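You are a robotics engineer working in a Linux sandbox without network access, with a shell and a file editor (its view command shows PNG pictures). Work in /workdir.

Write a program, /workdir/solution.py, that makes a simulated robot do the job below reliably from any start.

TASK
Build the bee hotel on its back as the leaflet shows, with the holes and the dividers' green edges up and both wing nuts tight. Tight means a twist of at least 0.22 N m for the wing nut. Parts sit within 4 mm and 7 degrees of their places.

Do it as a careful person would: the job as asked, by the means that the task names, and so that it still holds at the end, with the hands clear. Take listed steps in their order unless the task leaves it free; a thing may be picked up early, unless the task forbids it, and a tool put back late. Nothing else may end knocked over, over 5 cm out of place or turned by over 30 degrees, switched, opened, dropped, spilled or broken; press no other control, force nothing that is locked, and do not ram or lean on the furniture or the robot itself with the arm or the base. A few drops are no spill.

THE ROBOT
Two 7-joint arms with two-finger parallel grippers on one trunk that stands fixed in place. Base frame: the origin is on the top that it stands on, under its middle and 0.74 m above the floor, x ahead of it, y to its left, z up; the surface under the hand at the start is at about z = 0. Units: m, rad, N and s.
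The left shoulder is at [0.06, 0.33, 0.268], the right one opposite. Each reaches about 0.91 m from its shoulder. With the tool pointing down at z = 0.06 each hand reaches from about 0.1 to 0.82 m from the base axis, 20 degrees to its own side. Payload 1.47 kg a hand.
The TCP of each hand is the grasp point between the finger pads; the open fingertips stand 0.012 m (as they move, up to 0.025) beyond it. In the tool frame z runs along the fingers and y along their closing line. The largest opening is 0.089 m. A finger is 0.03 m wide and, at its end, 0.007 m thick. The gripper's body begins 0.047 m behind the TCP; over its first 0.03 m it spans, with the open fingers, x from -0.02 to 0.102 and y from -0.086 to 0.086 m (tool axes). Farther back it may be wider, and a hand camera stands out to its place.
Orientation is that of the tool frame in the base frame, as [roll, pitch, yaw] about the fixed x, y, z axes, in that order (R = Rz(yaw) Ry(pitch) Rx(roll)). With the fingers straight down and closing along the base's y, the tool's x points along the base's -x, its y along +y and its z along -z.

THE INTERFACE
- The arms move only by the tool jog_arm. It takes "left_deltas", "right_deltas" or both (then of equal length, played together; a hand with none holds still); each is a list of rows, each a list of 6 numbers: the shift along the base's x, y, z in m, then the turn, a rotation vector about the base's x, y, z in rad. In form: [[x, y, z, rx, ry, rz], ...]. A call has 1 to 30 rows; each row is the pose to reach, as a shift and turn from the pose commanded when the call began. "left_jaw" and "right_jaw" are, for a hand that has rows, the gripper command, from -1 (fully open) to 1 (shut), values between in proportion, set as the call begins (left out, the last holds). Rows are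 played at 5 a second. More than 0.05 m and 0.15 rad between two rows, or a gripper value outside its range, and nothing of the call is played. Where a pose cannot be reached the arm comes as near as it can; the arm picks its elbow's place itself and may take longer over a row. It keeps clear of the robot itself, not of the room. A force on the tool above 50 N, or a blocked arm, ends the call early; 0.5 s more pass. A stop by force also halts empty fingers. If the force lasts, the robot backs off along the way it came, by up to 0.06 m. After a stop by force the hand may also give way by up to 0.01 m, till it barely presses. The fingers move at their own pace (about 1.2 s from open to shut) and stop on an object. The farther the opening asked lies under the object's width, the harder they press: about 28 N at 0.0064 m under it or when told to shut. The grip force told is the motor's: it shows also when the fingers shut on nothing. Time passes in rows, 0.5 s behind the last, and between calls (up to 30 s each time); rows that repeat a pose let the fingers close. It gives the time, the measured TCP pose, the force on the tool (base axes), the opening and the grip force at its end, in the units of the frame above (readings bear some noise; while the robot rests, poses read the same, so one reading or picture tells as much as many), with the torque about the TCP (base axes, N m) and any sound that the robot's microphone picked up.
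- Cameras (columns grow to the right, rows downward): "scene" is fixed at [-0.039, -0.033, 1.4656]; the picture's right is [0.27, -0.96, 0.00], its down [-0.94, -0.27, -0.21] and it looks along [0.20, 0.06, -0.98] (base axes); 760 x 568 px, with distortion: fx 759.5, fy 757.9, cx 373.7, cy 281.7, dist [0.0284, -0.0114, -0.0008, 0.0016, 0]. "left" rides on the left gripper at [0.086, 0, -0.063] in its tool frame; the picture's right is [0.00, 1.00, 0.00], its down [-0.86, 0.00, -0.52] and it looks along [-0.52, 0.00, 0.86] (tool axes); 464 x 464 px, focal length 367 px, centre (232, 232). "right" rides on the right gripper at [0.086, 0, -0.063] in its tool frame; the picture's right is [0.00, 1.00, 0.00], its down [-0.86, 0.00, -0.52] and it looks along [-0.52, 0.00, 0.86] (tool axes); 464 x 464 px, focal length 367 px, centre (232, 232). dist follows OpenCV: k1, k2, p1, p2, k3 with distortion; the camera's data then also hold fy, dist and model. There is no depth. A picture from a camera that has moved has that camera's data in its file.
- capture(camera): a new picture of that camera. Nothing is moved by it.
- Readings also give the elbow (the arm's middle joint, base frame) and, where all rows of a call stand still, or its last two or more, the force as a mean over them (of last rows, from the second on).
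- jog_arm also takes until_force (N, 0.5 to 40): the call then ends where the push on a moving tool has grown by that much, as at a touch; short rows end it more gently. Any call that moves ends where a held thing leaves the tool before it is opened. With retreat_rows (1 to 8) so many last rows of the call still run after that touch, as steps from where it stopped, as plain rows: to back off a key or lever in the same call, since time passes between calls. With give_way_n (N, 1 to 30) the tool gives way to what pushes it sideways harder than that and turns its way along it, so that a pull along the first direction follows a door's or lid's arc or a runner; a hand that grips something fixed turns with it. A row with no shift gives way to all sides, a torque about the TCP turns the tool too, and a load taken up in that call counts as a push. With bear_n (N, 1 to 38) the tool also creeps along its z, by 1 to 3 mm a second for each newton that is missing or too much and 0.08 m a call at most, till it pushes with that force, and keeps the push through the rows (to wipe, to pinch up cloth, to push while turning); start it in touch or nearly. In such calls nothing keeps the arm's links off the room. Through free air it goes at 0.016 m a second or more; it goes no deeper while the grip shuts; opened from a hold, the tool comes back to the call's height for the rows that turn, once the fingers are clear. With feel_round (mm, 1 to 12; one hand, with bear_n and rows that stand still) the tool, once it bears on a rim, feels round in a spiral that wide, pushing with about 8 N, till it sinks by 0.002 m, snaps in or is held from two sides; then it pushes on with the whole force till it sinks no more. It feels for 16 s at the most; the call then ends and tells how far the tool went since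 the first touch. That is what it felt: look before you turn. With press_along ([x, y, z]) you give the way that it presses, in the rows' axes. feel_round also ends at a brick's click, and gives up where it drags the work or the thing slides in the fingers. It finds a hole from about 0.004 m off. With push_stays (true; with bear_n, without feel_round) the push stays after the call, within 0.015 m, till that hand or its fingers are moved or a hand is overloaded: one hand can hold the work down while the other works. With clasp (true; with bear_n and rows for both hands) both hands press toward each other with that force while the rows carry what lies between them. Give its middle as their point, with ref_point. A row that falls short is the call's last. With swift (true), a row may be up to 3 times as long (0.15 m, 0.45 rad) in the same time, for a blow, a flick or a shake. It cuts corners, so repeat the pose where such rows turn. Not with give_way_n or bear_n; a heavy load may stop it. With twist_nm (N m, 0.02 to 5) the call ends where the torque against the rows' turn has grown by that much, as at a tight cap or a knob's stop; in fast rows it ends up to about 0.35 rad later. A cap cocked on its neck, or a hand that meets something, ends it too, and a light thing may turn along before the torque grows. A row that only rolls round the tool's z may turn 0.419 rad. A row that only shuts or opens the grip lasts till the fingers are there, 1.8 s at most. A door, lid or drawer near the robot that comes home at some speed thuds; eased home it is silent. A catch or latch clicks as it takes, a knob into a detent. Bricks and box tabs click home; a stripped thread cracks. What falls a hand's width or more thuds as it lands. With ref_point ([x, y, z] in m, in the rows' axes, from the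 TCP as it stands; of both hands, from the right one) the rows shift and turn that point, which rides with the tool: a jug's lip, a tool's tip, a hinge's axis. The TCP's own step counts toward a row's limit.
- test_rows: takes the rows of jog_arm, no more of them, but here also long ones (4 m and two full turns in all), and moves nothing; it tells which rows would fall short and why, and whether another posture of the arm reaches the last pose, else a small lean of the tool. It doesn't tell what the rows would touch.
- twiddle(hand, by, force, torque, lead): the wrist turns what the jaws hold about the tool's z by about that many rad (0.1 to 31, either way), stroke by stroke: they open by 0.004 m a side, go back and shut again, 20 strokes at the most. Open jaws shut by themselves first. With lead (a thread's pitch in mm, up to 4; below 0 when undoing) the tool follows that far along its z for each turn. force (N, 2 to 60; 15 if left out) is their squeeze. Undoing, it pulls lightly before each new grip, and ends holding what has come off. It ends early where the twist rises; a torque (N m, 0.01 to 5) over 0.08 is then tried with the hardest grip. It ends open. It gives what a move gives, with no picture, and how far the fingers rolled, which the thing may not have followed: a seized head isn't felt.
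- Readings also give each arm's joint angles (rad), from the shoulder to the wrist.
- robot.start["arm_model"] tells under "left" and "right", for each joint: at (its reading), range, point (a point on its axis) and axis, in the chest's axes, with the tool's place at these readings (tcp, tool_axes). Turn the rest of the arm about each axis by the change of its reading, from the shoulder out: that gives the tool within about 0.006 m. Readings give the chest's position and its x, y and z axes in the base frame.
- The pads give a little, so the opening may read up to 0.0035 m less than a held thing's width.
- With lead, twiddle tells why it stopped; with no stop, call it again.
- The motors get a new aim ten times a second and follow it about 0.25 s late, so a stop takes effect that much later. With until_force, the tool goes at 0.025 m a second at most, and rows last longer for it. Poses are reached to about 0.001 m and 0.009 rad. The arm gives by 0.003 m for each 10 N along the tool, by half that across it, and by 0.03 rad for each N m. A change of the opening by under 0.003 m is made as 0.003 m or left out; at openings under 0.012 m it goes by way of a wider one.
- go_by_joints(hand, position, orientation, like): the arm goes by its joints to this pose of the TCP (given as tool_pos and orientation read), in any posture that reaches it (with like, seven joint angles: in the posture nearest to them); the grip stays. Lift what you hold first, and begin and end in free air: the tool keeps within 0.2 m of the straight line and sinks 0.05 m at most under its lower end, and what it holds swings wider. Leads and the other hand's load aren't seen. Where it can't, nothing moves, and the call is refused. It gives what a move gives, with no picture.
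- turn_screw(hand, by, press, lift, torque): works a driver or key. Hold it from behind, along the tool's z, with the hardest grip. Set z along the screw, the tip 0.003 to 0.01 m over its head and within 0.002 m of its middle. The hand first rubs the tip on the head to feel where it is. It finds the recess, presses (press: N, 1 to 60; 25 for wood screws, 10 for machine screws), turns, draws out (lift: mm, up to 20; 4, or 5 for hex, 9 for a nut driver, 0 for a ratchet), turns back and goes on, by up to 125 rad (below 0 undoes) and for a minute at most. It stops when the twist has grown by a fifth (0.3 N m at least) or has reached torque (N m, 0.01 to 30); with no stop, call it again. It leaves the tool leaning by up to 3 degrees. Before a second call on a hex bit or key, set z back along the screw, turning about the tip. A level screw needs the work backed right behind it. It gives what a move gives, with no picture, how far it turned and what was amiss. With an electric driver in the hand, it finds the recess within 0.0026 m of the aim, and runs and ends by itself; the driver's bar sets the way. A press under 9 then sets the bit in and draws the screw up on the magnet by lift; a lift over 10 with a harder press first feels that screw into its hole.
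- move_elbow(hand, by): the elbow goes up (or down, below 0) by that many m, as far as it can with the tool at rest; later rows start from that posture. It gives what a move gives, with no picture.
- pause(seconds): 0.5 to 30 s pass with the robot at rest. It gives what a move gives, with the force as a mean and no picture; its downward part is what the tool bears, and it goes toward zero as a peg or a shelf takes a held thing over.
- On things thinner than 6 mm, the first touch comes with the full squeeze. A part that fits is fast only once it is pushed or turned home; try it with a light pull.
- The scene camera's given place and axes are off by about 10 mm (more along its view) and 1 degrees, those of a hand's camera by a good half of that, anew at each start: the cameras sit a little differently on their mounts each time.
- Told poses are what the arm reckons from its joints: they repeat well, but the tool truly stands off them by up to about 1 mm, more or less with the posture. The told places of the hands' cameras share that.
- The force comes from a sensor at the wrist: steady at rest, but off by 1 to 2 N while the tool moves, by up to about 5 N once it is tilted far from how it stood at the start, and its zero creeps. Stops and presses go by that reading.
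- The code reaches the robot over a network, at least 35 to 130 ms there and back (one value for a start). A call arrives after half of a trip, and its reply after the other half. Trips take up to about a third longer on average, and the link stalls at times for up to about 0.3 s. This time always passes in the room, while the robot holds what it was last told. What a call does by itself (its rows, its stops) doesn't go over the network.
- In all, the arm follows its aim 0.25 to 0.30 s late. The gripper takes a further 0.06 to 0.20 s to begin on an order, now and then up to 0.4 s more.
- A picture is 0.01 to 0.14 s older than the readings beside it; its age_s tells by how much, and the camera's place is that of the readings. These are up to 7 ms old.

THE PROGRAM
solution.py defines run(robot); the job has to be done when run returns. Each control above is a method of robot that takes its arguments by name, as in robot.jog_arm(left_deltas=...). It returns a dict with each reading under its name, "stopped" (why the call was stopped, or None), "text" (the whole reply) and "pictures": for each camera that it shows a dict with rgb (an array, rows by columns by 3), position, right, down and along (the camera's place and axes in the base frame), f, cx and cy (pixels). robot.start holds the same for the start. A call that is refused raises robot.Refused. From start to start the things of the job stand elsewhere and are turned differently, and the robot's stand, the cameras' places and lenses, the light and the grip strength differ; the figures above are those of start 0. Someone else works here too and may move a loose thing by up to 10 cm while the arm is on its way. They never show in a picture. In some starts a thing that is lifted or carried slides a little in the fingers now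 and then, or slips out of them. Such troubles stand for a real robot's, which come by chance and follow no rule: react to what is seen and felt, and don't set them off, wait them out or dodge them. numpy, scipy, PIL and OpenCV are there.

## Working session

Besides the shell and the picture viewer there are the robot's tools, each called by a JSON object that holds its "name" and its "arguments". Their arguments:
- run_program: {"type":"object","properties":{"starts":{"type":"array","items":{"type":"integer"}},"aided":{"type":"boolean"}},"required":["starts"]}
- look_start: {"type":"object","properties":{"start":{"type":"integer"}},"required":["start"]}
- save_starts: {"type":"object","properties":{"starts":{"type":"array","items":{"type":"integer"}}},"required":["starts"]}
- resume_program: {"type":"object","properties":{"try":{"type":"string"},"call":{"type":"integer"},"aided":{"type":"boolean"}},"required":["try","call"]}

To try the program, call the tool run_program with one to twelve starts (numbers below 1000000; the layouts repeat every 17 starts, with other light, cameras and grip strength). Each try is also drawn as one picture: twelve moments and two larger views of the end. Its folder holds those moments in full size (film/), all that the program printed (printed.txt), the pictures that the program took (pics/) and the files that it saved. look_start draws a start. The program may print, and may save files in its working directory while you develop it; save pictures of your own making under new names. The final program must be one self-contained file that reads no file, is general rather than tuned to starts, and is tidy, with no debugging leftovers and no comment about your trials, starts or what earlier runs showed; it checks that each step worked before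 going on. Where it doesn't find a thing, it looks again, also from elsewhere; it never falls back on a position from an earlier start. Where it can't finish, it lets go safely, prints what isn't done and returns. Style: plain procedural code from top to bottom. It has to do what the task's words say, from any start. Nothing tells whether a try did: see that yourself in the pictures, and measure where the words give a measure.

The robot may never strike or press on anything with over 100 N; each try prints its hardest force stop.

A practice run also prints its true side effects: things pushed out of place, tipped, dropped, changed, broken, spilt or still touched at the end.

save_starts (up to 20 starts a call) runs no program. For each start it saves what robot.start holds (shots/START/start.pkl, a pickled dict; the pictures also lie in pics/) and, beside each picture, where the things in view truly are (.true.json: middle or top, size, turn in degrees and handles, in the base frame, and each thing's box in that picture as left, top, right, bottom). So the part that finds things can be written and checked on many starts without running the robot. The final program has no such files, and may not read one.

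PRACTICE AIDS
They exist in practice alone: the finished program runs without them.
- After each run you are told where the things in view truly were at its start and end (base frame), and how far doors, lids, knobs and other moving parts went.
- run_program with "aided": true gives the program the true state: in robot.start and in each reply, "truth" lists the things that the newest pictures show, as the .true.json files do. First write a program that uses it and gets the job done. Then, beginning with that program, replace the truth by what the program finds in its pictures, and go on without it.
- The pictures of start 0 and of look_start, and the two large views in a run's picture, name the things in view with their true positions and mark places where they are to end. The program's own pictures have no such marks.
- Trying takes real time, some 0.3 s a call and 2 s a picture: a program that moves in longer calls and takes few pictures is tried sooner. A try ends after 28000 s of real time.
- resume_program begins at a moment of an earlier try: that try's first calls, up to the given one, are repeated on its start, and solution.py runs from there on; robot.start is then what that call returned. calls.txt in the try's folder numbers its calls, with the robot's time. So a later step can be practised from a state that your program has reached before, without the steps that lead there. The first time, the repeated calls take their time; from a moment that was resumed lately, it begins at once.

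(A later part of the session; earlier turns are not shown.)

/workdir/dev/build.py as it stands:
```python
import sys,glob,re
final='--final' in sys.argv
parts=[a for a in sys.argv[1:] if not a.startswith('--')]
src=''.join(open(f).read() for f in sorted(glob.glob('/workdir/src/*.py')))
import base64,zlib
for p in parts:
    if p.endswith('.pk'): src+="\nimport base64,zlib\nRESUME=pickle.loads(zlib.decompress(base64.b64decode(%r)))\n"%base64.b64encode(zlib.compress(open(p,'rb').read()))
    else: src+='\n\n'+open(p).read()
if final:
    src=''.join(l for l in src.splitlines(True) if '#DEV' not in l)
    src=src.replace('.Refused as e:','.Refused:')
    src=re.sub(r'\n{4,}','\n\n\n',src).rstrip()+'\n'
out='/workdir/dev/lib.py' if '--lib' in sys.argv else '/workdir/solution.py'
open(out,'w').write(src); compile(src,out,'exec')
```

```bash
cd /workdir; cat src/60_nuts.py src/90_run.py; cd dev; python3 sum.py 030 | grep -v "not recog\|straighten\|no route"
```

```text
# ---------------------------------------------------------------- the wing nuts

PITCH, NUT_SEAT, TIGHT = 1.25 * MM, 96 * MM, 0.34


def twist(hand, angle, step, **options):
    """Turn clockwise about the fingers' axis, sinking with the thread; a turn back keeps the height."""
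    start, count = state['aim'][hand], int(np.ceil(abs(angle) / step))
    turns = np.arange(1, count + 1) * angle / count
    return play(hand, [start @ rigid((0, 0, max(0, turn) * PITCH / (2 * PI)), (0, 0, turn)) for turn in turns], **options)


def torque(hand):
    return state['reading'][hand + '_moment'][2]


def has_caught(hand):
    """Try the nut with a light pull, in small steps. One that is on the thread keeps the hand from rising."""
    level = at_height(state['aim'][hand], measured(hand)[2, 3])
    for lift in np.array([1.8, 3, 4.5, 6.5]) * MM:
        move(hand, shifted(level, (0, 0, lift)), step=MM, rest=2)
        log('   pull', lift / MM, (measured(hand) - level)[2, 3] / MM, force(hand), opening(hand))  #DEV
        if lift - (measured(hand) - level)[2, 3] > 1.6 * MM:
            move(hand, level)
            return True
    return False


def start_nut(hand, stud):
    """Set the held nut on the stud and turn it till the thread has it. Returns the nut's pose."""
    for _ in range(4):
        options = []
        for turn in np.arange(12) * PI / 6:
            place = stud @ flat(0, 0, turn)
            pose = case_pose() @ place @ inverse(state['held']['grip'])
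            facing_case = -np.sign(stud[0, 3]) * np.cos(yaw_of(pose) - yaw_of(case_pose()))
            cost = awkwardness(hand, pose) + awkwardness(hand, pose @ flat(0, 0, PI / 2)) - 1.5 * facing_case
            options.append((cost, hand, [shifted(pose, (0, 0, 0.04)), pose, pose @ flat(0, 0, PI / 2)], place))
        option = go_to_best(options)
        if option is None:
            raise Trouble('the stud cannot be reached')
        log('nut on', stud[0, 3], 'cost', option[0])  #DEV
        if not (aim_at(hand, option[3], 0.02) and aim_at(hand, option[3], 6 * MM)):
            find_case_again(OTHER[hand])
            continue
        above = state['aim'][hand]
        free = force(hand)  #DEV
        descend(hand, shifted(above, (0, 0, -10 * MM)), [(0, 0.7 * MM)], 3)
        log('   touch', (measured(hand) - above)[:3, 3] / MM, force(hand) - free)  #DEV
        touch = shifted(above, (0, 0, measured(hand)[2, 3] - above[2, 3]))
        move(hand, shifted(touch, (0, 0, -0.7 * MM)))
        twist(hand, PI / 2, 0.12, twist_nm=0.12)
        log('   first turn', (measured(hand) - above)[:3, 3] / MM, force(hand) - free, torque(hand), opening(hand))  #DEV
        if has_caught(hand):
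            nut = state['aim'][hand] @ state['held']['grip']
            set_opening(hand, 0.05)
            state['held'] = None
            return flat(*nut[:2, 3], yaw_of(nut), nut[2, 3])
        move(hand, shifted(state['aim'][hand], (0, 0, 0.02)), step=0.01)
        check_hold()
        slid = (touch @ state['held']['grip'])[2, 3] - STUD_TOP
        state['held']['grip'] = shifted(state['held']['grip'], (0, 0, max(slid, -MM)))
    raise Trouble('the wing nut does not catch the thread')


def over_wings(nut, heading):
    return tool_pose(apply(nut, (0, 0, 13 * MM + fingertip(3 * MM))), heading)


def stroke_start(hand, nut):
    """The wrist's roll from which half a turn is free of the robot and of all else."""
    level, roll = over_wings(nut, yaw_of(state['aim'][hand])), present_roll(hand)
    solids, points = obstacles(things('case')[0]), hand_points(0.05)
    for first in PI / 2 + np.array([0, 0.4, -0.4, 0.8, -0.8, 1.1, -1.1]):
        rolls = np.r_[np.linspace(roll, first + 0.1, 8), np.linspace(first + 0.1, first - PI - 0.1, 14)]
        poses = [level @ flat(0, 0, roll - other) for other in rolls]
        if clearance(poses, points, solids) > 5 * MM and in_reach(hand, poses):
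            return first
    raise Trouble('the hand has no room to turn the wing nut')


def wing_grip(hand, nut, first):
    """Turn the open fingers back to both sides of the wings, as near to the given roll as may be, and shut them."""
    heading, most = yaw_of(state['aim'][hand]), first + 0.08 - present_roll(hand)
    back = most - (heading + most - yaw_of(nut)) % PI
    turns = np.linspace(0, back, int(abs(back) / 0.4) + 2)
    if play(hand, [over_wings(nut, heading + turn) for turn in turns]):
        raise Trouble('the hand cannot turn back over the wing nut')
    if not 1.5 * MM < set_opening(hand, 0) < 7 * MM:
        raise Trouble('the wings of the nut are not between the fingers')


def tighten(hand, slack):
    """Turn on in small steps till three readings in a row show the wanted twist. Returns their mean."""
    readings = []
    while len(readings) < 3 or (np.mean(readings[-3:]) <= TIGHT and len(readings) < 22):
        play(hand, [state['aim'][hand] @ flat(0, 0, 0.025)] * 2)
        readings.append(torque(hand) - slack)
    log('      proof', np.round(readings, 2).tolist())  #DEV
    return np.mean(readings[-3:])


def screw_down(hand, nut):
    """Turn the nut down in half turns till it takes the wanted twist."""
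    first = stroke_start(hand, nut['pose'])
    log('   strokes from', first)  #DEV
    for _ in range(22):
        slack = torque(hand)
        wing_grip(hand, nut['pose'], first)
        start, angle = state['aim'][hand], max(0.1, present_roll(hand) - first + PI)
        stopped = twist(hand, angle, 0.27, twist_nm=0.13)
        log('   stroke', round(angle, 2), 'z', nut['pose'][2, 3] / MM, force(hand), torque(hand) - slack, slack, opening(hand), state['reading'][hand + '_joint angles'][6], true_miss('standing nut', nut['pose']))  #DEV
        reached = tighten(hand, slack) if stopped or torque(hand) - slack > 0.12 else 0
        turn = (yaw_of(start) - yaw_of(measured(hand)) + 1) % (2 * PI) - 1
        nut['pose'] = nut['pose'] @ flat(0, 0, -turn, max(-turn * PITCH / (2 * PI), NUT_SEAT - MM - nut['pose'][2, 3]))
        set_opening(hand, 0.05)
        if reached > TIGHT:
            return
    raise Trouble('the wing nut does not get tight')


def back_to_nut(nut):
    """Look at a nut that was left on its stud and bring the open fingers round it. Returns the hand."""
    options = []
    for hand in HANDS:
        for roll in (0, 1.2, -1.2):
            pose = over_wings(nut['pose'], azimuth(hand, nut['pose'][:3, 3]) + roll)
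            failures = sum(hand == other for other in nut['hands'])
            options.append((awkwardness(hand, pose) + failures, hand, [shifted(pose, (0, 0, 0.06)), pose], None))
    option = go_to_best(options)
    if option is None:
        raise Trouble('the wing nut on its stud cannot be reached')
    hand = option[1]
    nut['hands'].append(hand)
    set_opening(hand, FULL_OPENING)
    view = look(hand)
    measure_case(view, reach=0.015)
    stud = at_height(case_pose() @ nut['stud'], nut['pose'][2, 3])
    found = recognise(view, 'standing nut', stud[:3, 3], 0.01, stud[2, 3])
    if not found:
        state['started'] = None
        raise Trouble('the wing nut is not on its stud')
    log('   back to nut', found[0][0], (found[0][2] - stud)[:3, 3] / MM, true_miss('standing nut', found[0][2]))  #DEV
    nut['pose'] = flat(*stud[:2, 3], yaw_of(found[0][2]), stud[2, 3])
    set_opening(hand, 0.05)
    if descend(hand, over_wings(nut['pose'], yaw_of(state['aim'][hand])), [(0, 0.004)], 5):
        raise Trouble('the fingers met something on their way to the wing nut')
    return hand


def fit_nut(studs):
    """Fetch a wing nut, set it on one of the studs and screw it tight; after a mishap go on with the same nut."""
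    if state['started']:
        hand = back_to_nut(state['started'])
    else:
        hand = fetch('standing nut', studs)
        stud = min(studs, key=lambda stud: abs(radius(hand, (case_pose() @ stud)[:3, 3]) - 0.45))
        state['started'] = {'stud': stud, 'pose': start_nut(hand, stud), 'hands': [hand]}
    nut = state['started']
    screw_down(hand, nut)
    look(hand)  #DEV
    log('tight at', nut['pose'][2, 3] / MM, true_miss('standing nut', nut['pose']))  #DEV
    move(hand, shifted(state['aim'][hand], (0, 0, 0.06)), width=FULL_OPENING)
    if nut['pose'][2, 3] > NUT_SEAT + 4 * MM:
        raise Lost('a wing nut is tight before it has reached the guard')
    measure_case(look(hand), reach=0.015)
    return nut['stud']


# ---------------------------------------------------------------- the job

def cell(x, y, yaw=0.0):
    return flat(x * MM, y * MM, yaw, FLOOR)


STEPS = [('long divider', [cell(0, 0)]),
         ('short divider', [cell(-28, 0, PI / 2), cell(28, 0, PI / 2)]),
         ('block', [cell(-56, 28), cell(56, -28)]),
         ('log', [cell(-56, -28), cell(56, 28)]),
         ('cane bundle', [cell(0, 28), cell(0, -28)]),
         ('guard', [flat(0, 0, 0, 76 * MM)]),
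         ('standing nut', [flat(STUD_X, 0, 0, STUD_TOP), flat(-STUD_X, 0, 0, STUD_TOP)])]


def free_places(places):
    return [place for place in places if not any(np.allclose(place, taken) for _, taken in state['done'])]


def begin(robot):
    state.update(robot=robot, reading=robot.start, things=[], rack=[], done=[], held=None, cast={},
                 mount={hand: CAMERA for hand in HANDS})
    state['aim'] = {hand: measured(hand) for hand in HANDS}


def checkpoint():  #DEV
    pickle.dump({k: v for k, v in state.items() if k not in ('robot', 'reading')}, open('state%03d.pk' % state['calls'], 'wb'))  #DEV
    log('checkpoint', len(state['done']))  #DEV


def fit_next(name, places):
    """Fit one part, starting over after each mishap."""
    state.update({'tried': [], 'misses': 0, 'last seen': None, 'started': None, 'mishaps': []})
    while True:
        try:
            state['done'].append((name, fit_nut(places) if name in NUTS else fit_part(name, places)))
            return
        except Trouble as trouble:
            log('TROUBLE', trouble)  #DEV
            checkpoint()  #DEV
            free_hands()
            state['mishaps'].append(str(trouble))
            if isinstance(trouble, Lost) or state['mishaps'].count(str(trouble)) > 5 or len(state['mishaps']) > 12:
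                raise


def run(robot):
    begin(robot)
    try:
        if 'RESUME' in globals(): state.update(RESUME); globals().update(take_stock=lambda: None)  #DEV
        take_stock()
        checkpoint()  #DEV
        for name, places in STEPS:
            while free_places(places):
                fit_next(name, free_places(places))
                checkpoint()  #DEV
    except Trouble as trouble:
        missing = [name.replace('standing', 'wing') for name, places in STEPS for _ in free_places(places)]
        print('Not finished: %s. Still to be fitted: %s.' % (trouble, ', '.join(missing)))
        return  #DEV
    except Exception:  #DEV
        print(traceback.format_exc())  #DEV
    for hand in HANDS:
        try:
            park(hand)
        except Trouble as trouble:
            print('Not parked: %s.' % trouble)
== 030_start0
   long divider | 75 131s NOTE askew 0.1 0.008 1
   long divider | 78 134s in hand 0.609 [-5.5 -0.1 0. ] [-0. 0. 0.5] width 0.006 TRUE [-0.3 3.3 -6.9] yaw -0.2 tilt 6
   long divider | 78 134s TROUBLE the long divider has slid in the fingers
   long divider | 81 145s NOTE set down [ 0.48 -0.22] [ 0.4787 0.1128 13.7962] [ 0.8 1.4 -0.5]
   short divide | 120 198s NOTE askew 0.14 0.012 1
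   short divide | 123 204s in hand 0.5583 [-9.1 -0.2 0. ] [ 0. 0. -0.1] width 0.006 TRUE [ 5.4 1. -15.2] yaw 0.4 tilt 8
   short divide | 123 204s TROUBLE the short divider has slid in the fingers
   short divide | 126 212s NOTE set down [ 0.54 -0.22] [ 0.8158 0.3182 21.5962] [ 0.9 0.9 -0.7]
   short divide | 165 265s NOTE askew -0.12 0.006 1
   short divide | 168 270s in hand 0.9755 [ 0.5 0.1 -0. ] [-0. -0. -0.1] width 0.006 TRUE [ 2.5 -0.9 -1.4] yaw 0.3 tilt 7
   short divide | 170 271s in hand 0.9864 [-0.2 0. -0. ] [-0. -0. -0.1] width 0.006 TRUE [ 2.4 -0.5 -2. ] yaw 0.3 tilt 8
   short divide | 172 275s down: short by 61.2774 force [1. 1.1 0.9]
   short divide | 178 279s in hand 0.994 [-0.2 0. -0. ] [-0. -0. -0.1] width 0.006 TRUE [ 2.4 -0.5 -1.2] yaw 0.5 tilt 8
   short divide | 180 283s down: short by 60.1856 force [1.1 1. 0.2]
   short divide | 184 285s in hand 0.9213 [ 0.6 -0. 0. ] [ 0. 0. -0.2] width 0.006 TRUE [ 2.3 -0.4 -0.5] yaw 0.6 tilt 9
   short divide | 186 287s in hand 0.9529 [-0.1 0. 0. ] [-0. 0. 0.] width 0.006 TRUE [ 2.6 0.3 -0.7] yaw 0.5 tilt 9
   short divide | 188 291s down: short by 59.4851 force [0.8 0.9 0. ]
   short divide | 189 292s TROUBLE the short divider does not go into its place
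   short divide | 192 302s NOTE set down [ 0.54 -0.22] [ 0.3685 -0.5072 9.5962] [0.8 0.8 0.3]
   failed tests 0 ; last: 220 339s checkpoint 3
== 030_start1
   long divider | 73 122s NOTE askew 0.03 0.003 0
   long divider | 76 124s in hand 1.0 [-2.6 0.2 0. ] [ 0. -0. -0.2] width 0.0061 TRUE [ 0.1 0.4 -2.4] yaw 0.1 tilt 2
   long divider | 78 126s in hand 1.0 [-0.1 -0. 0. ] [ 0. -0. 0.] width 0.0061 TRUE [-0.1 0.7 -2.6] yaw -0.0 tilt 2
   long divider | 80 132s down: short by 9.6872 force [ 0.6 -0.4 -1. ]
   long divider | 92 156s NOTE pressed 0.1414
   long divider | 96 166s NOTE pressed 0.0414
   short divide | 114 191s NOTE askew 0.075 0.002 0
   short divide | 117 196s in hand 0.8046 [-3.5 -0. 0. ] [-0. -0. 0.2] width 0.0061 TRUE [ 1.5 -0.7 -2.8] yaw 0.2 tilt 4
   short divide | 119 198s in hand 0.8382 [ 0. -0.1 0. ] [-0. -0. 0.2] width 0.0061 TRUE [ 2.3 -0.4 -3. ] yaw -0.1 tilt 4
   short divide | 121 203s down: short by 43.2871 force [ 0.2 0.1 -0.5]
   short divide | 131 220s NOTE pressed 1.4414
   short divide | 134 229s NOTE pressed 1.6414
   short divide | 151 258s NOTE askew 0.04 0.002 0
   short divide | 154 263s in hand 1.0 [-1.4 0.1 -0. ] [ 0. 0. -0.1] width 0.0061 TRUE [ 0. -1.2 -3.1] yaw 0.4 tilt 2
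   short divide | 156 264s in hand 1.0 [-0. 0. -0.] [-0. 0. -0.1] width 0.0061 TRUE [ 0.5 -0.6 -2.9] yaw 0.1 tilt 2
   short divide | 158 271s down: short by 4.3858 force [ 0. 1. -1.2]
   short divide | 168 290s NOTE pressed 0.0414
   short divide | 172 300s NOTE pressed 0.3414
   failed tests 2 ; last: 174 304s checkpoint 3
== 030_start12
   long divider | 75 133s NOTE askew 0.045 0 0
   long divider | 82 145s down: short by 8.9885 force [-0.4 -0.6 -3.6]
   long divider | 92 165s NOTE pressed -0.3586
   long divider | 96 176s NOTE pressed -0.6586
   short divide | 109 195s NOTE askew 0.06 0 0
   short divide | 114 201s in hand 1.0 [-0.2 -0. -0. ] [ 0. -0. 0.1] width 0.0059 TRUE [ 0.6 -0.4 -2.3] yaw 0.3 tilt 3
   short divide | 116 207s down: short by 28.9854 force [-0.4 0.8 -3.2]
   short divide | 120 212s sits short divider 0.5556 [-1.1003 0.3821] -0.3784 TRUE [ 1.2 0.8 27. ] yaw 0.4 tilt 3
   short divide | 126 225s NOTE pressed 2.1414
   short divide | 130 236s NOTE pressed 2.0414
   short divide | 143 253s NOTE askew -0.06 0 0
   short divide | 150 264s down: short by 55.4885 force [-1.1 0.2 -1. ]
   short divide | 158 273s down: short by 55.9913 force [-0.6 0.2 -1. ]
   short divide | 166 281s down: short by 62.486 force [-0.5 -0.2 0.5]
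   short divide | 167 282s TROUBLE the short divider does not go into its place
   short divide | 170 292s NOTE set down [0.24 0.08] [-0.1438 -0.9875 0.8962] [-0.6 -0.5 -0.1]
   failed tests 0 ; last: 199 335s checkpoint 3
== 030_start3
   long divider | 75 129s NOTE askew 0.03 0.003 0
   long divider | 78 132s in hand 0.9845 [-2.3 -0.1 0. ] [0. 0. 0.2] width 0.0059 TRUE [ 0.3 0.9 -2.2] yaw -0.5 tilt 2
   long divider | 80 134s in hand 1.0 [-0.1 -0.2 -0. ] [0. 0. 0.2] width 0.0059 TRUE [ 0.2 1.3 -2.3] yaw -0.3 tilt 1
   long divider | 82 141s down: short by 4.3899 force [ 0.1 -1.5 1.7]
   long divider | 92 160s NOTE pressed -0.3586
   long divider | 96 171s NOTE pressed -0.5586
   short divide | 109 189s NOTE askew 0.075 0.002 0
   short divide | 112 194s in hand 0.8005 [-3.1 -0.2 0. ] [-0. 0. 0.7] width 0.0059 TRUE [ 0.9 0.9 -3.7] yaw -0.7 tilt 4
   short divide | 114 195s in hand 0.827 [-0.1 0.1 -0. ] [-0. -0. -0.3] width 0.0059 TRUE [ 1.5 0.2 -3.3] yaw -0.1 tilt 4
   short divide | 116 200s down: short by 40.7907 force [-0.1 0.6 -3.5]
   short divide | 120 204s sits short divider 0.5 [-0.8651 0.0443] 0.681 TRUE [ 1.9 1.2 37. ] yaw -0.7 tilt 4
   short divide | 126 218s NOTE pressed 1.6414
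   short divide | 130 228s NOTE pressed 1.6414
   short divide | 143 246s NOTE askew 0.04 0.002 0
   short divide | 146 250s in hand 0.8335 [-2.4 0. -0. ] [-0. -0. 0.2] width 0.0059 TRUE [ 1. -0.1 -2.6] yaw 0.0 tilt 2
   short divide | 148 252s in hand 0.8574 [-0.1 -0.1 0. ] [-0. -0. 0.1] width 0.0059 TRUE [ 1.5 -0.3 -3.5] yaw -0.2 tilt 2
   short divide | 150 258s down: short by 20.7901 force [ 0.3 0.9 -0.1]
   short divide | 162 282s NOTE pressed 1.5414
   short divide | 166 292s NOTE pressed 1.4414
   failed tests 0 ; last: 168 295s checkpoint 3
== 030_start5
   long divider | 71 121s NOTE askew 0.045 0 0
   long divider | 74 126s in hand 0.9412 [-1.9 0.1 -0. ] [ 0. -0. -0.1] width 0.0059 TRUE [ 0.9 -0.1 0.8] yaw -0.0 tilt 2
   long divider | 78 134s down: short by 22.6895 force [-0.6 -0.4 0.1]
   long divider | 82 138s sits long divider 0.4912 [-4.2257 -0.7614] -0.2826 TRUE [-4.3 -0.8 23. ] yaw 0.1 tilt 3
   long divider | 88 153s NOTE pressed -0.3586
   long divider | 92 164s NOTE pressed -0.6586
   short divide | 107 187s NOTE askew 0.06 0 0
   short divide | 110 189s in hand 0.9995 [-1.7 0.1 -0. ] [ 0. 0. -0.1] width 0.0059 TRUE [ 0.4 0.4 -1.4] yaw -0.1 tilt 3
   short divide | 114 197s down: short by 27.4882 force [ 0.4 -0.2 -2.5]
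   short divide | 118 201s sits short divider 0.5669 [ 1.5 -0.021] -0.5138 TRUE [ 0.6 1.8 27. ] yaw 0.3 tilt 3
   short divide | 124 214s NOTE pressed 1.6414
   short divide | 128 225s NOTE pressed 1.5414
   short divide | 141 241s NOTE askew -0.06 0 0
   short divide | 144 243s in hand 0.984 [ 1.9 0.1 -0. ] [ 0. -0. 0.1] width 0.0059 TRUE [ 0.9 -0.8 1.7] yaw -0.3 tilt 3
   short divide | 148 250s down: short by 26.1917 force [ 0.1 -0.5 -1.6]
   short divide | 152 254s sits short divider 0.5126 [ 5.5414 -0.146 ] 0.3124 TRUE [-0.2 5.4 29. ] yaw -0.2 tilt 3
   short divide | 158 268s NOTE pressed 1.5414
   short divide | 162 278s NOTE pressed 1.6414
   failed tests 1 ; last: 164 282s checkpoint 3
== 030_start7
   long divider | 73 131s NOTE askew -0.05 0.012 1
   long divider | 76 134s in hand 0.8676 [-3.4 0.1 0. ] [-0. 0. 0.1] width 0.0059 TRUE [ -2.1 4.3 -11.5] yaw -0.4 tilt 3
   long divider | 76 134s TROUBLE the long divider has slid in the fingers
   long divider | 79 145s NOTE set down [0.42 0.14] [ 0.8659 0.3845 11.6962] [-0.2 -0.2 1.3]
   short divide | 118 199s NOTE askew 0.2 0.014 1
   short divide | 121 203s in hand 0.5643 [-11. -0.1 -0. ] [-0. -0. -0.2] width 0.0059 TRUE [ 4.4 2.3 -18.6] yaw -0.3 tilt 12
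   short divide | 121 203s TROUBLE the short divider has slid in the fingers
   short divide | 124 210s NOTE set down [0.42 0.14] [-2.17200e-01 -1.41000e-02 2.77962e+01] [-0.1 -0.1 -0.3]
   short divide | 163 264s NOTE askew 0.1 0.01 0
   short divide | 166 270s in hand 0.5849 [-6.9 -0.1 0. ] [ 0. -0. -0.4] width 0.0059 TRUE [ -4.2 -1.8 -12.6] yaw -0.2 tilt 5
   short divide | 168 272s in hand 0.5282 [-0. 1.1 0. ] [ 0. -0. -1.2] width 0.0059 TRUE [ -4.6 -0.9 -13. ] yaw 1.5 tilt 6
   short divide | 170 276s down: short by 54.3817 force [-1.6 -0.2 -0.8]
   short divide | 174 279s in hand 0.5768 [ 0.4 -0.9 0. ] [0. 0. 1.1] width 0.0059 TRUE [ -3.6 -1.7 -12.6] yaw -0.1 tilt 5
   short divide | 174 279s case 0.955 [1.0322 4.1399] 1.2125 TRUE [0.6 0.1 0.5] yaw 0.0 tilt 0
   short divide | 176 281s in hand 0.5748 [-0.1 0.2 0. ] [-0. -0. -0.1] width 0.0059 TRUE [ -4.5 -2. -12.6] yaw 0.1 tilt 5
   short divide | 178 286s down: short by 51.9825 force [ 0.1 0.2 -0.5]
   short divide | 182 288s in hand 0.6176 [ 0.3 -0.2 0. ] [ 0. -0. 0.4] width 0.0059 TRUE [ -4.5 -1.7 -11.9] yaw -0.2 tilt 5
   short divide | 182 288s case 0.943 [0.8053 4.0518] 1.1083 TRUE [-0.3 0.1 0.5] yaw -0.3 tilt 0
   short divide | 184 290s in hand 0.5587 [-0.1 0.8 0. ] [ 0. 0. -1.1] width 0.0059 TRUE [ -4.1 -0.8 -11.9] yaw 0.8 tilt 5
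   short divide | 186 297s down: short by 10.7722 force [2.3 2.5 0.8]
   short divide | 190 302s case 0.3335 [1.6505 1.3237] 1.6979 TRUE [-5. -3.6 0.5] yaw -0.0 tilt 0
   short divide | 198 323s NOTE pressed -0.1586
   short divide | 202 334s NOTE pressed 2.1414
   failed tests 0 ; last: 204 338s checkpoint 3
```

```bash
cd /workdir; cp -r src tmp/src_030; python3 dev/build.py; wc -l solution.py; tail -5 solution.py
```

```text
1841 solution.py
    for hand in HANDS:
        try:
            park(hand)
        except Trouble as trouble:
            print('Not parked: %s.' % trouble)
```

{"name": "run_program", "arguments": {"starts": [8,19,21,23,25,29,30,31,32,33,34,35], "aided": true}}

```text
start 8: the program ran to its end; ended at 897 s after 593 calls; force stops 0; side effects: none; picture: runs/031_start8/film.png
truly, at the start (base frame, m): hotel case middle [0.331, 0.152, 0.053], turned -72.0 degrees; long divider middle [0.268, 0.4, 0.039], turned -90.0 degrees; short divider middle [0.192, 0.4, 0.039], turned -90.0 degrees; short divider middle [0.23, 0.4, 0.039], turned -90.0 degrees; drilled block middle [0.35, -0.297, 0.033], turned 173.0 degrees; drilled block middle [0.161, 0.115, 0.033], turned -77.0 degrees; drilled log middle [0.373, -0.128, 0.033], turned 3.0 degrees; drilled log middle [0.405, -0.049, 0.033], turned 105.0 degrees; cane bundle middle [0.263, -0.17, 0.033], turned -80.0 degrees; cane bundle middle [0.187, -0.162, 0.033], turned -120.0 degrees; mesh guard middle [0.506, 0.516, 0.01], turned -163.0 degrees; wing nut middle [0.111, 0.18, 0.008], turned 88.0 degrees; wing nut middle [0.091, 0.104, 0.008], turned 135.0 degrees; leaflet middle [0.589, 0.084, 0.133], turned -85.0 degrees
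truly, at the end (base frame, m): hotel case middle [0.33, 0.151, 0.053], turned -73.0 degrees; long divider middle [0.3, 0.142, 0.041], turned -73.0 degrees; short divider middle [0.291, 0.168, 0.041], turned -163.0 degrees; short divider middle [0.308, 0.115, 0.041], turned 17.0 degrees; drilled block middle [0.311, 0.203, 0.041], turned -74.0 degrees; drilled block middle [0.289, 0.08, 0.041], turned -163.0 degrees; drilled log middle [0.257, 0.187, 0.041], turned 42.0 degrees; drilled log middle [0.342, 0.097, 0.041], turned 103.0 degrees; cane bundle middle [0.326, 0.15, 0.041], turned -78.0 degrees; cane bundle middle [0.273, 0.134, 0.041], turned -129.0 degrees; mesh guard middle [0.3, 0.141, 0.086], turned 107.0 degrees; wing nut middle [0.27, 0.242, 0.106], turned 70.0 degrees; wing nut middle [0.33, 0.043, 0.106], turned 150.0 degrees

start 19: the program ran to its end; ended at 938 s after 562 calls; force stops 0; side effects: none; picture: runs/031_start19/film.png
truly, at the start (base frame, m): hotel case middle [0.361, -0.081, 0.053], turned -92.0 degrees; long divider middle [0.318, 0.15, 0.039], turned -90.0 degrees; short divider middle [0.242, 0.15, 0.039], turned -90.0 degrees; short divider middle [0.28, 0.15, 0.039], turned -90.0 degrees; drilled block middle [0.39, -0.518, 0.033], turned -117.0 degrees; drilled block middle [0.14, -0.427, 0.033], turned -59.0 degrees; drilled log middle [0.157, -0.05, 0.033], turned 64.0 degrees; drilled log middle [0.408, -0.369, 0.033], turned -149.0 degrees; cane bundle middle [0.2, -0.212, 0.033], turned 39.0 degrees; cane bundle middle [0.386, -0.263, 0.033], turned -154.0 degrees; mesh guard middle [0.434, 0.265, 0.01], turned -87.0 degrees; wing nut middle [0.268, -0.251, 0.008], turned -88.0 degrees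; wing nut middle [0.268, -0.346, 0.008], turned -96.0 degrees; leaflet middle [0.646, -0.059, 0.133], turned -89.0 degrees
truly, at the end (base frame, m): hotel case middle [0.361, -0.081, 0.053], turned -93.0 degrees; long divider middle [0.33, -0.08, 0.041], turned -93.0 degrees; short divider middle [0.329, -0.107, 0.041], turned 177.0 degrees; short divider middle [0.332, -0.051, 0.041], turned 177.0 degrees; drilled block middle [0.298, -0.135, 0.041], turned -3.0 degrees; drilled block middle [0.36, -0.026, 0.041], turned -3.0 degrees; drilled log middle [0.304, -0.023, 0.041], turned 29.0 degrees; drilled log middle [0.354, -0.137, 0.041], turned -88.0 degrees; cane bundle middle [0.357, -0.081, 0.041], turned 21.0 degrees; cane bundle middle [0.301, -0.078, 0.041], turned -159.0 degrees; mesh guard middle [0.33, -0.081, 0.086], turned -93.0 degrees; wing nut middle [0.336, 0.024, 0.106], turned 180.0 degrees; wing nut middle [0.324, -0.183, 0.106], turned 55.0 degrees

start 21: the program ran to its end; ended at 884 s after 573 calls; force stops 0; side effects: none; picture: runs/031_start21/film.png
truly, at the start (base frame, m): hotel case middle [0.387, 0.114, 0.053], turned 158.0 degrees; long divider middle [0.318, 0.35, 0.039], turned -90.0 degrees; short divider middle [0.242, 0.35, 0.039], turned -90.0 degrees; short divider middle [0.28, 0.35, 0.039], turned -90.0 degrees; drilled block middle [0.231, -0.113, 0.033], turned 54.0 degrees; drilled block middle [0.457, -0.075, 0.033], turned -140.0 degrees; drilled log middle [0.407, -0.195, 0.033], turned 75.0 degrees; drilled log middle [0.169, -0.295, 0.033], turned -24.0 degrees; cane bundle middle [0.389, -0.369, 0.033], turned -137.0 degrees; cane bundle middle [0.498, -0.281, 0.033],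 turned 142.0 degrees; mesh guard middle [0.496, 0.403, 0.01], turned -98.0 degrees; wing nut middle [0.259, -0.269, 0.008], turned 48.0 degrees; wing nut middle [0.158, 0.037, 0.008], turned -101.0 degrees; leaflet middle [0.648, 0.052, 0.133], turned -90.0 degrees
truly, at the end (base frame, m): hotel case middle [0.388, 0.115, 0.053], turned 157.0 degrees; long divider middle [0.401, 0.144, 0.041], turned 157.0 degrees; short divider middle [0.374, 0.155, 0.041], turned -113.0 degrees; short divider middle [0.426, 0.134, 0.041], turned -113.0 degrees; drilled block middle [0.358, 0.192, 0.041], turned -23.0 degrees; drilled block middle [0.44, 0.099, 0.041], turned -113.0 degrees; drilled log middle [0.337, 0.139, 0.041], turned 152.0 degrees; drilled log middle [0.461, 0.148, 0.041], turned -88.0 degrees; cane bundle middle [0.389, 0.118, 0.041], turned -88.0 degrees; cane bundle middle [0.412, 0.17, 0.041], turned -148.0 degrees; mesh guard middle [0.401, 0.144, 0.086], turned 157.0 degrees; wing nut middle [0.496, 0.104, 0.106], turned 150.0 degrees; wing nut middle [0.304, 0.184, 0.106], turned 43.0 degrees

start 23: the program ran to its end; ended at 915 s after 592 calls; force stops 0; side effects: none; picture: runs/031_start23/film.png
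truly, at the start (base frame, m): hotel case middle [0.22, 0.06, 0.053], turned -13.0 degrees; long divider middle [0.318, 0.35, 0.039], turned -90.0 degrees; short divider middle [0.242, 0.35, 0.039], turned -90.0 degrees; short divider middle [0.28, 0.35, 0.039], turned -90.0 degrees; drilled block middle [0.367, -0.219, 0.033], turned 164.0 degrees; drilled block middle [0.435, -0.058, 0.033], turned 151.0 degrees; drilled log middle [0.252, -0.152, 0.033], turned 151.0 degrees; drilled log middle [0.406, -0.346, 0.033], turned 68.0 degrees; cane bundle middle [0.341, -0.128, 0.033], turned 39.0 degrees; cane bundle middle [0.23, -0.271, 0.033], turned -102.0 degrees; mesh guard middle [0.572, 0.469, 0.01], turned -158.0 degrees; wing nut middle [0.514, -0.225, 0.008], turned -119.0 degrees; wing nut middle [0.126, -0.122, 0.008], turned -38.0 degrees; leaflet middle [0.656, 0.133, 0.133], turned -91.0 degrees
truly, at the end (base frame, m): hotel case middle [0.22, 0.06, 0.053], turned -14.0 degrees; long divider middle [0.212, 0.029, 0.041], turned -13.0 degrees; short divider middle [0.24, 0.023, 0.041], turned -104.0 degrees; short divider middle [0.185, 0.036, 0.041], turned -104.0 degrees; drilled block middle [0.164, 0.068, 0.041], turned 77.0 degrees; drilled block middle [0.26, -0.01, 0.041], turned 76.0 degrees; drilled log middle [0.273, 0.044, 0.041], turned -129.0 degrees; drilled log middle [0.152, 0.016, 0.041], turned 163.0 degrees; cane bundle middle [0.205, 0.002, 0.041], turned 47.0 degrees; cane bundle middle [0.22, 0.055, 0.041], turned -78.0 degrees; mesh guard middle [0.213, 0.029, 0.086], turned 166.0 degrees; wing nut middle [0.111, 0.054, 0.106], turned -86.0 degrees; wing nut middle [0.314, 0.005, 0.106], turned -130.0 degrees

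start 25: the program ran to its end; ended at 909 s after 579 calls; force stops 0; side effects: none; picture: runs/031_start25/film.png
truly, at the start (base frame, m): hotel case middle [0.331, 0.152, 0.053], turned -72.0 degrees; long divider middle [0.268, 0.4, 0.039], turned -90.0 degrees; short divider middle [0.192, 0.4, 0.039], turned -90.0 degrees; short divider middle [0.23, 0.4, 0.039], turned -90.0 degrees; drilled block middle [0.35, -0.297, 0.033], turned 173.0 degrees; drilled block middle [0.161, 0.115, 0.033], turned -77.0 degrees; drilled log middle [0.373, -0.128, 0.033], turned 3.0 degrees; drilled log middle [0.405, -0.049, 0.033], turned 105.0 degrees; cane bundle middle [0.263, -0.17, 0.033], turned -80.0 degrees; cane bundle middle [0.187, -0.162, 0.033], turned -120.0 degrees; mesh guard middle [0.506, 0.516, 0.01], turned -163.0 degrees; leaflet middle [0.589, 0.084, 0.133], turned -85.0 degrees
truly, at the end (base frame, m): hotel case middle [0.332, 0.151, 0.053], turned -72.0 degrees; short divider middle [0.294, 0.167, 0.041], turned 18.0 degrees; short divider middle [0.311, 0.115, 0.041], turned 18.0 degrees; drilled block middle [0.31, 0.201, 0.041], turned -71.0 degrees; drilled block middle [0.294, 0.08, 0.041], turned -161.0 degrees; drilled log middle [0.259, 0.185, 0.041], turned 42.0 degrees; drilled log middle [0.346, 0.097, 0.041], turned 102.0 degrees; cane bundle middle [0.328, 0.15, 0.041], turned -78.0 degrees; cane bundle middle [0.276, 0.131, 0.041], turned -132.0 degrees; mesh guard middle [0.303, 0.14, 0.086], turned 108.0 degrees; wing nut middle [0.27, 0.24, 0.106], turned -95.0 degrees; wing nut middle [0.335, 0.042, 0.106], turned 171.0 degrees

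start 29: the program ran to its end; ended at 859 s after 548 calls; force stops 0; side effects: none; picture: runs/031_start29/film.png
truly, at the start (base frame, m): hotel case middle [0.406, 0.11, 0.053], turned -77.0 degrees; long divider middle [0.318, 0.35, 0.039], turned -90.0 degrees; short divider middle [0.242, 0.35, 0.039], turned -90.0 degrees; short divider middle [0.28, 0.35, 0.039], turned -90.0 degrees; drilled block middle [0.214, 0.202, 0.033], turned 104.0 degrees; drilled block middle [0.278, -0.187, 0.033], turned -144.0 degrees; drilled log middle [0.221, -0.038, 0.033], turned -96.0 degrees; drilled log middle [0.459, -0.114, 0.033], turned -63.0 degrees; cane bundle middle [0.327, -0.296, 0.033], turned 50.0 degrees; cane bundle middle [0.489, -0.271, 0.033], turned 76.0 degrees; mesh guard middle [0.421, 0.425, 0.01], turned -84.0 degrees; wing nut middle [0.131, -0.036, 0.008], turned -19.0 degrees; wing nut middle [0.174, -0.221, 0.008], turned -123.0 degrees; leaflet middle [0.661, 0.095, 0.133], turned -93.0 degrees
truly, at the end (base frame, m): hotel case middle [0.405, 0.111, 0.053], turned -77.0 degrees; long divider middle [0.374, 0.104, 0.041], turned -77.0 degrees; short divider middle [0.381, 0.077, 0.041], turned -167.0 degrees; short divider middle [0.368, 0.132, 0.041], turned -167.0 degrees; drilled block middle [0.389, 0.165, 0.041], turned -167.0 degrees; drilled block middle [0.36, 0.044, 0.041], turned -77.0 degrees; drilled log middle [0.414, 0.056, 0.041], turned -71.0 degrees; drilled log middle [0.335, 0.152, 0.041], turned -17.0 degrees; cane bundle middle [0.347, 0.098, 0.041], turned 108.0 degrees; cane bundle middle [0.401, 0.111, 0.041], turned 97.0 degrees; mesh guard middle [0.376, 0.104, 0.086], turned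 103.0 degrees; wing nut middle [0.398, 0.003, 0.106], turned 135.0 degrees; wing nut middle [0.352, 0.206, 0.106], turned -8.0 degrees

start 30: the program ran to its end; ended at 998 s after 634 calls; force stops 0; side effects: none; picture: runs/031_start30/film.png
truly, at the start (base frame, m): hotel case middle [0.351, 0.059, 0.053], turned -89.0 degrees; long divider middle [0.318, 0.3, 0.039], turned -90.0 degrees; short divider middle [0.242, 0.3, 0.039], turned -90.0 degrees; short divider middle [0.28, 0.3, 0.039], turned -90.0 degrees; drilled block middle [0.407, -0.156, 0.033], turned -99.0 degrees; drilled block middle [0.49, -0.137, 0.033], turned 160.0 degrees; drilled log middle [0.346, -0.31, 0.033], turned 121.0 degrees; drilled log middle [0.121, -0.162, 0.033], turned -58.0 degrees; cane bundle middle [0.264, -0.38, 0.033], turned -38.0 degrees; cane bundle middle [0.326, -0.133, 0.033], turned 174.0 degrees; mesh guard middle [0.571, 0.414, 0.01], turned 33.0 degrees; wing nut middle [0.43, -0.264, 0.008], turned 44.0 degrees; wing nut middle [0.16, -0.022, 0.008], turned 41.0 degrees; leaflet middle [0.654, 0.0, 0.133], turned -85.0 degrees
truly, at the end (base frame, m): hotel case middle [0.352, 0.059, 0.053], turned -91.0 degrees; long divider middle [0.321, 0.06, 0.041], turned -91.0 degrees; short divider middle [0.321, 0.087, 0.041], turned 179.0 degrees; short divider middle [0.321, 0.032, 0.041], turned -1.0 degrees; drilled block middle [0.294, 0.003, 0.041], turned -1.0 degrees; drilled block middle [0.349, 0.113, 0.041], turned -91.0 degrees; drilled log middle [0.294, 0.116, 0.041], turned -144.0 degrees; drilled log middle [0.348, 0.003, 0.041], turned -38.0 degrees; cane bundle middle [0.293, 0.059, 0.041], turned 21.0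 degrees; cane bundle middle [0.348, 0.059, 0.041], turned 156.0 degrees; mesh guard middle [0.32, 0.058, 0.086], turned -91.0 degrees; wing nut middle [0.319, -0.045, 0.106], turned 155.0 degrees; wing nut middle [0.322, 0.163, 0.106], turned -177.0 degrees

start 31: the program ran to its end; ended at 1478 s after 917 calls; force stops 0; side effects: none; picture: runs/031_start31/film.png
truly, at the start (base frame, m): hotel case middle [0.383, -0.103, 0.053], turned 75.0 degrees; long divider middle [0.318, 0.2, 0.039], turned -90.0 degrees; short divider middle [0.242, 0.2, 0.039], turned -90.0 degrees; short divider middle [0.28, 0.2, 0.039], turned -90.0 degrees; drilled block middle [0.132, -0.129, 0.033], turned -65.0 degrees; drilled block middle [0.322, -0.291, 0.033], turned -153.0 degrees; drilled log middle [0.269, -0.43, 0.033], turned 175.0 degrees; drilled log middle [0.495, -0.374, 0.033], turned 44.0 degrees; cane bundle middle [0.195, -0.225, 0.033], turned 99.0 degrees; cane bundle middle [0.514, -0.475, 0.033], turned 70.0 degrees; mesh guard middle [0.433, 0.22, 0.01], turned -82.0 degrees; wing nut middle [0.336, -0.378, 0.008], turned 132.0 degrees; wing nut middle [0.381, -0.481, 0.008], turned -58.0 degrees; leaflet middle [0.664, -0.078, 0.133], turned -94.0 degrees
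truly, at the end (base frame, m): hotel case middle [0.212, -0.651, 0.053], turned -71.0 degrees; long divider middle [0.183, -0.66, 0.041], turned 109.0 degrees; short divider middle [0.174, -0.634, 0.041], turned 19.0 degrees; short divider middle [0.192, -0.687, 0.041], turned 19.0 degrees; drilled block middle [0.192, -0.598, 0.041], turned 109.0 degrees; drilled block middle [0.175, -0.722, 0.041], turned -161.0 degrees; drilled log middle [0.227, -0.706, 0.041], turned 128.0 degrees; drilled log middle [0.139, -0.616, 0.041], turned -145.0 degrees; cane bundle middle [0.157, -0.668, 0.041], turned -75.0 degrees; cane bundle middle [0.209, -0.65, 0.041], turned -16.0 degrees; mesh guard middle [0.182, -0.661, 0.086], turned -71.0 degrees; wing nut middle [0.216, -0.76, 0.106], turned 82.0 degrees; wing nut middle [0.336, -0.391, 0.01], turned -117.0 degrees; leaflet middle [0.664, -0.078, 0.133], turned -94.0 degrees
Mishap: the standing nut has slipped out of the fingers
Not finished: no standing nut is to be seen. Still to be fitted: wing nut.

start 32: the program ran to its end; ended at 871 s after 549 calls; force stops 0; side effects: none; picture: runs/031_start32/film.png
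truly, at the start (base frame, m): hotel case middle [0.312, 0.042, 0.053], turned -176.0 degrees; long divider middle [0.268, 0.3, 0.039], turned -90.0 degrees; short divider middle [0.192, 0.3, 0.039], turned -90.0 degrees; short divider middle [0.23, 0.3, 0.039], turned -90.0 degrees; drilled block middle [0.228, -0.353, 0.033], turned 57.0 degrees; drilled block middle [0.344, -0.155, 0.033], turned -79.0 degrees; drilled log middle [0.419, -0.106, 0.033], turned 90.0 degrees; drilled log middle [0.136, -0.16, 0.033], turned 180.0 degrees; cane bundle middle [0.407, -0.302, 0.033], turned -172.0 degrees; cane bundle middle [0.314, -0.275, 0.033], turned 9.0 degrees; mesh guard middle [0.396, 0.321, 0.01], turned 95.0 degrees; wing nut middle [0.263, -0.181, 0.008], turned -51.0 degrees; wing nut middle [0.11, 0.087, 0.008], turned 160.0 degrees; leaflet middle [0.609, 0.143, 0.133], turned -92.0 degrees
truly, at the end (base frame, m): hotel case middle [0.312, 0.044, 0.053], turned -176.0 degrees; long divider middle [0.31, 0.075, 0.041], turned -176.0 degrees; short divider middle [0.338, 0.076, 0.041], turned 94.0 degrees; short divider middle [0.282, 0.073, 0.041], turned -86.0 degrees; drilled block middle [0.368, 0.051, 0.041], turned 94.0 degrees; drilled block middle [0.252, 0.098, 0.041], turned -85.0 degrees; drilled log middle [0.363, 0.106, 0.041], turned 59.0 degrees; drilled log middle [0.255, 0.042, 0.041], turned -111.0 degrees; cane bundle middle [0.31, 0.046, 0.041], turned -116.0 degrees; cane bundle middle [0.309, 0.101, 0.041], turned 63.0 degrees; mesh guard middle [0.311, 0.074, 0.086], turned -176.0 degrees; wing nut middle [0.414, 0.082, 0.106], turned -114.0 degrees; wing nut middle [0.206, 0.068, 0.106], turned 99.0 degrees

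start 33: the program ran to its end; ended at 921 s after 574 calls; force stops 0; side effects: none; picture: runs/031_start33/film.png
truly, at the start (base frame, m): hotel case middle [0.225, -0.045, 0.053], turned -58.0 degrees; long divider middle [0.318, 0.25, 0.039], turned -90.0 degrees; short divider middle [0.242, 0.25, 0.039], turned -90.0 degrees; short divider middle [0.28, 0.25, 0.039], turned -90.0 degrees; drilled block middle [0.439, -0.009, 0.033], turned -56.0 degrees; drilled block middle [0.171, -0.263, 0.033], turned 50.0 degrees; drilled log middle [0.472, -0.179, 0.033], turned 104.0 degrees; drilled log middle [0.488, -0.312, 0.033], turned 91.0 degrees; cane bundle middle [0.393, -0.388, 0.033], turned 171.0 degrees; cane bundle middle [0.388, -0.245, 0.033], turned 49.0 degrees; mesh guard middle [0.563, 0.295, 0.01], turned 2.0 degrees; wing nut middle [0.461, -0.074, 0.008], turned -19.0 degrees; wing nut middle [0.288, -0.296, 0.008], turned 64.0 degrees; leaflet middle [0.656, -0.043, 0.133], turned -90.0 degrees
truly, at the end (base frame, m): hotel case middle [0.224, -0.042, 0.053], turned -60.0 degrees; short divider middle [0.183, -0.034, 0.041], turned -150.0 degrees; short divider middle [0.212, -0.082, 0.041], turned 30.0 degrees; drilled block middle [0.202, -0.121, 0.041], turned 30.0 degrees; drilled block middle [0.193, 0.004, 0.041], turned -59.0 degrees; drilled log middle [0.248, -0.093, 0.041], turned -179.0 degrees; drilled log middle [0.144, -0.023, 0.041], turned 180.0 degrees; cane bundle middle [0.221, -0.044, 0.041], turned -120.0 degrees; cane bundle middle [0.173, -0.072, 0.041], turned 125.0 degrees; mesh guard middle [0.198, -0.058, 0.086], turned -60.0 degrees; wing nut middle [0.249, -0.148, 0.106], turned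 121.0 degrees; wing nut middle [0.145, 0.032, 0.106], turned -84.0 degrees

start 34: the program ran to its end; ended at 868 s after 542 calls; force stops 0; side effects: none; picture: runs/031_start34/film.png
truly, at the start (base frame, m): hotel case middle [0.408, 0.051, 0.053], turned -87.0 degrees; long divider middle [0.318, 0.35, 0.039], turned -90.0 degrees; short divider middle [0.242, 0.35, 0.039], turned -90.0 degrees; short divider middle [0.28, 0.35, 0.039], turned -90.0 degrees; drilled block middle [0.203, 0.121, 0.033], turned 138.0 degrees; drilled block middle [0.512, -0.115, 0.033], turned -31.0 degrees; drilled log middle [0.254, -0.283, 0.033], turned -4.0 degrees; drilled log middle [0.364, -0.208, 0.033], turned -82.0 degrees; cane bundle middle [0.272, -0.195, 0.033], turned 85.0 degrees; cane bundle middle [0.147, -0.131, 0.033], turned -136.0 degrees; mesh guard middle [0.45, 0.432, 0.01], turned 97.0 degrees; wing nut middle [0.217, -0.047, 0.008], turned -136.0 degrees; wing nut middle [0.312, -0.359, 0.008], turned 93.0 degrees; leaflet middle [0.659, 0.16, 0.133], turned -88.0 degrees
truly, at the end (base frame, m): hotel case middle [0.407, 0.05, 0.053], turned -88.0 degrees; long divider middle [0.376, 0.049, 0.041], turned -88.0 degrees; short divider middle [0.377, 0.022, 0.041], turned -178.0 degrees; short divider middle [0.376, 0.077, 0.041], turned -178.0 degrees; drilled block middle [0.35, -0.007, 0.041], turned -178.0 degrees; drilled block middle [0.401, 0.106, 0.041], turned 2.0 degrees; drilled log middle [0.405, -0.007, 0.041], turned 38.0 degrees; drilled log middle [0.346, 0.103, 0.041], turned -27.0 degrees; cane bundle middle [0.404, 0.05, 0.041], turned 86.0 degrees; cane bundle middle [0.348, 0.049, 0.041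], turned -82.0 degrees; mesh guard middle [0.376, 0.048, 0.086], turned -88.0 degrees; wing nut middle [0.372, 0.153, 0.106], turned -114.0 degrees; wing nut middle [0.38, -0.055, 0.106], turned 156.0 degrees

start 35: the program ran to its end; ended at 882 s after 549 calls; force stops 0; side effects: none; picture: runs/031_start35/film.png
truly, at the start (base frame, m): hotel case middle [0.353, 0.007, 0.053], turned -101.0 degrees; long divider middle [0.268, 0.3, 0.039], turned -90.0 degrees; short divider middle [0.192, 0.3, 0.039], turned -90.0 degrees; short divider middle [0.23, 0.3, 0.039], turned -90.0 degrees; drilled block middle [0.294, -0.214, 0.033], turned 20.0 degrees; drilled block middle [0.171, 0.084, 0.033], turned 130.0 degrees; drilled log middle [0.173, -0.223, 0.033], turned 126.0 degrees; drilled log middle [0.193, -0.377, 0.033], turned -101.0 degrees; cane bundle middle [0.412, -0.383, 0.033], turned 145.0 degrees; cane bundle middle [0.374, -0.248, 0.033], turned -110.0 degrees; mesh guard middle [0.497, 0.399, 0.01], turned -63.0 degrees; wing nut middle [0.076, 0.191, 0.008], turned -145.0 degrees; wing nut middle [0.164, 0.018, 0.008], turned -158.0 degrees; leaflet middle [0.593, 0.01, 0.133], turned -92.0 degrees
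truly, at the end (base frame, m): hotel case middle [0.353, 0.008, 0.053], turned -102.0 degrees; long divider middle [0.322, 0.014, 0.041], turned -102.0 degrees; short divider middle [0.328, 0.041, 0.041], turned 168.0 degrees; short divider middle [0.317, -0.013, 0.041], turned 168.0 degrees; drilled block middle [0.285, -0.034, 0.041], turned 78.0 degrees; drilled block middle [0.361, 0.062, 0.041], turned 168.0 degrees; drilled log middle [0.336, -0.047, 0.041], turned 138.0 degrees; drilled log middle [0.307, 0.073, 0.041], turned -42.0 degrees; cane bundle middle [0.349, 0.007, 0.041], turned -166.0 degrees; cane bundle middle [0.295, 0.019, 0.041], turned -46.0 degrees; mesh guard middle [0.323, 0.014, 0.086], turned -102.0 degrees; wing nut middle [0.301, -0.088, 0.106], turned 142.0 degrees; wing nut middle [0.343, 0.116, 0.106], turned -98.0 degrees
```

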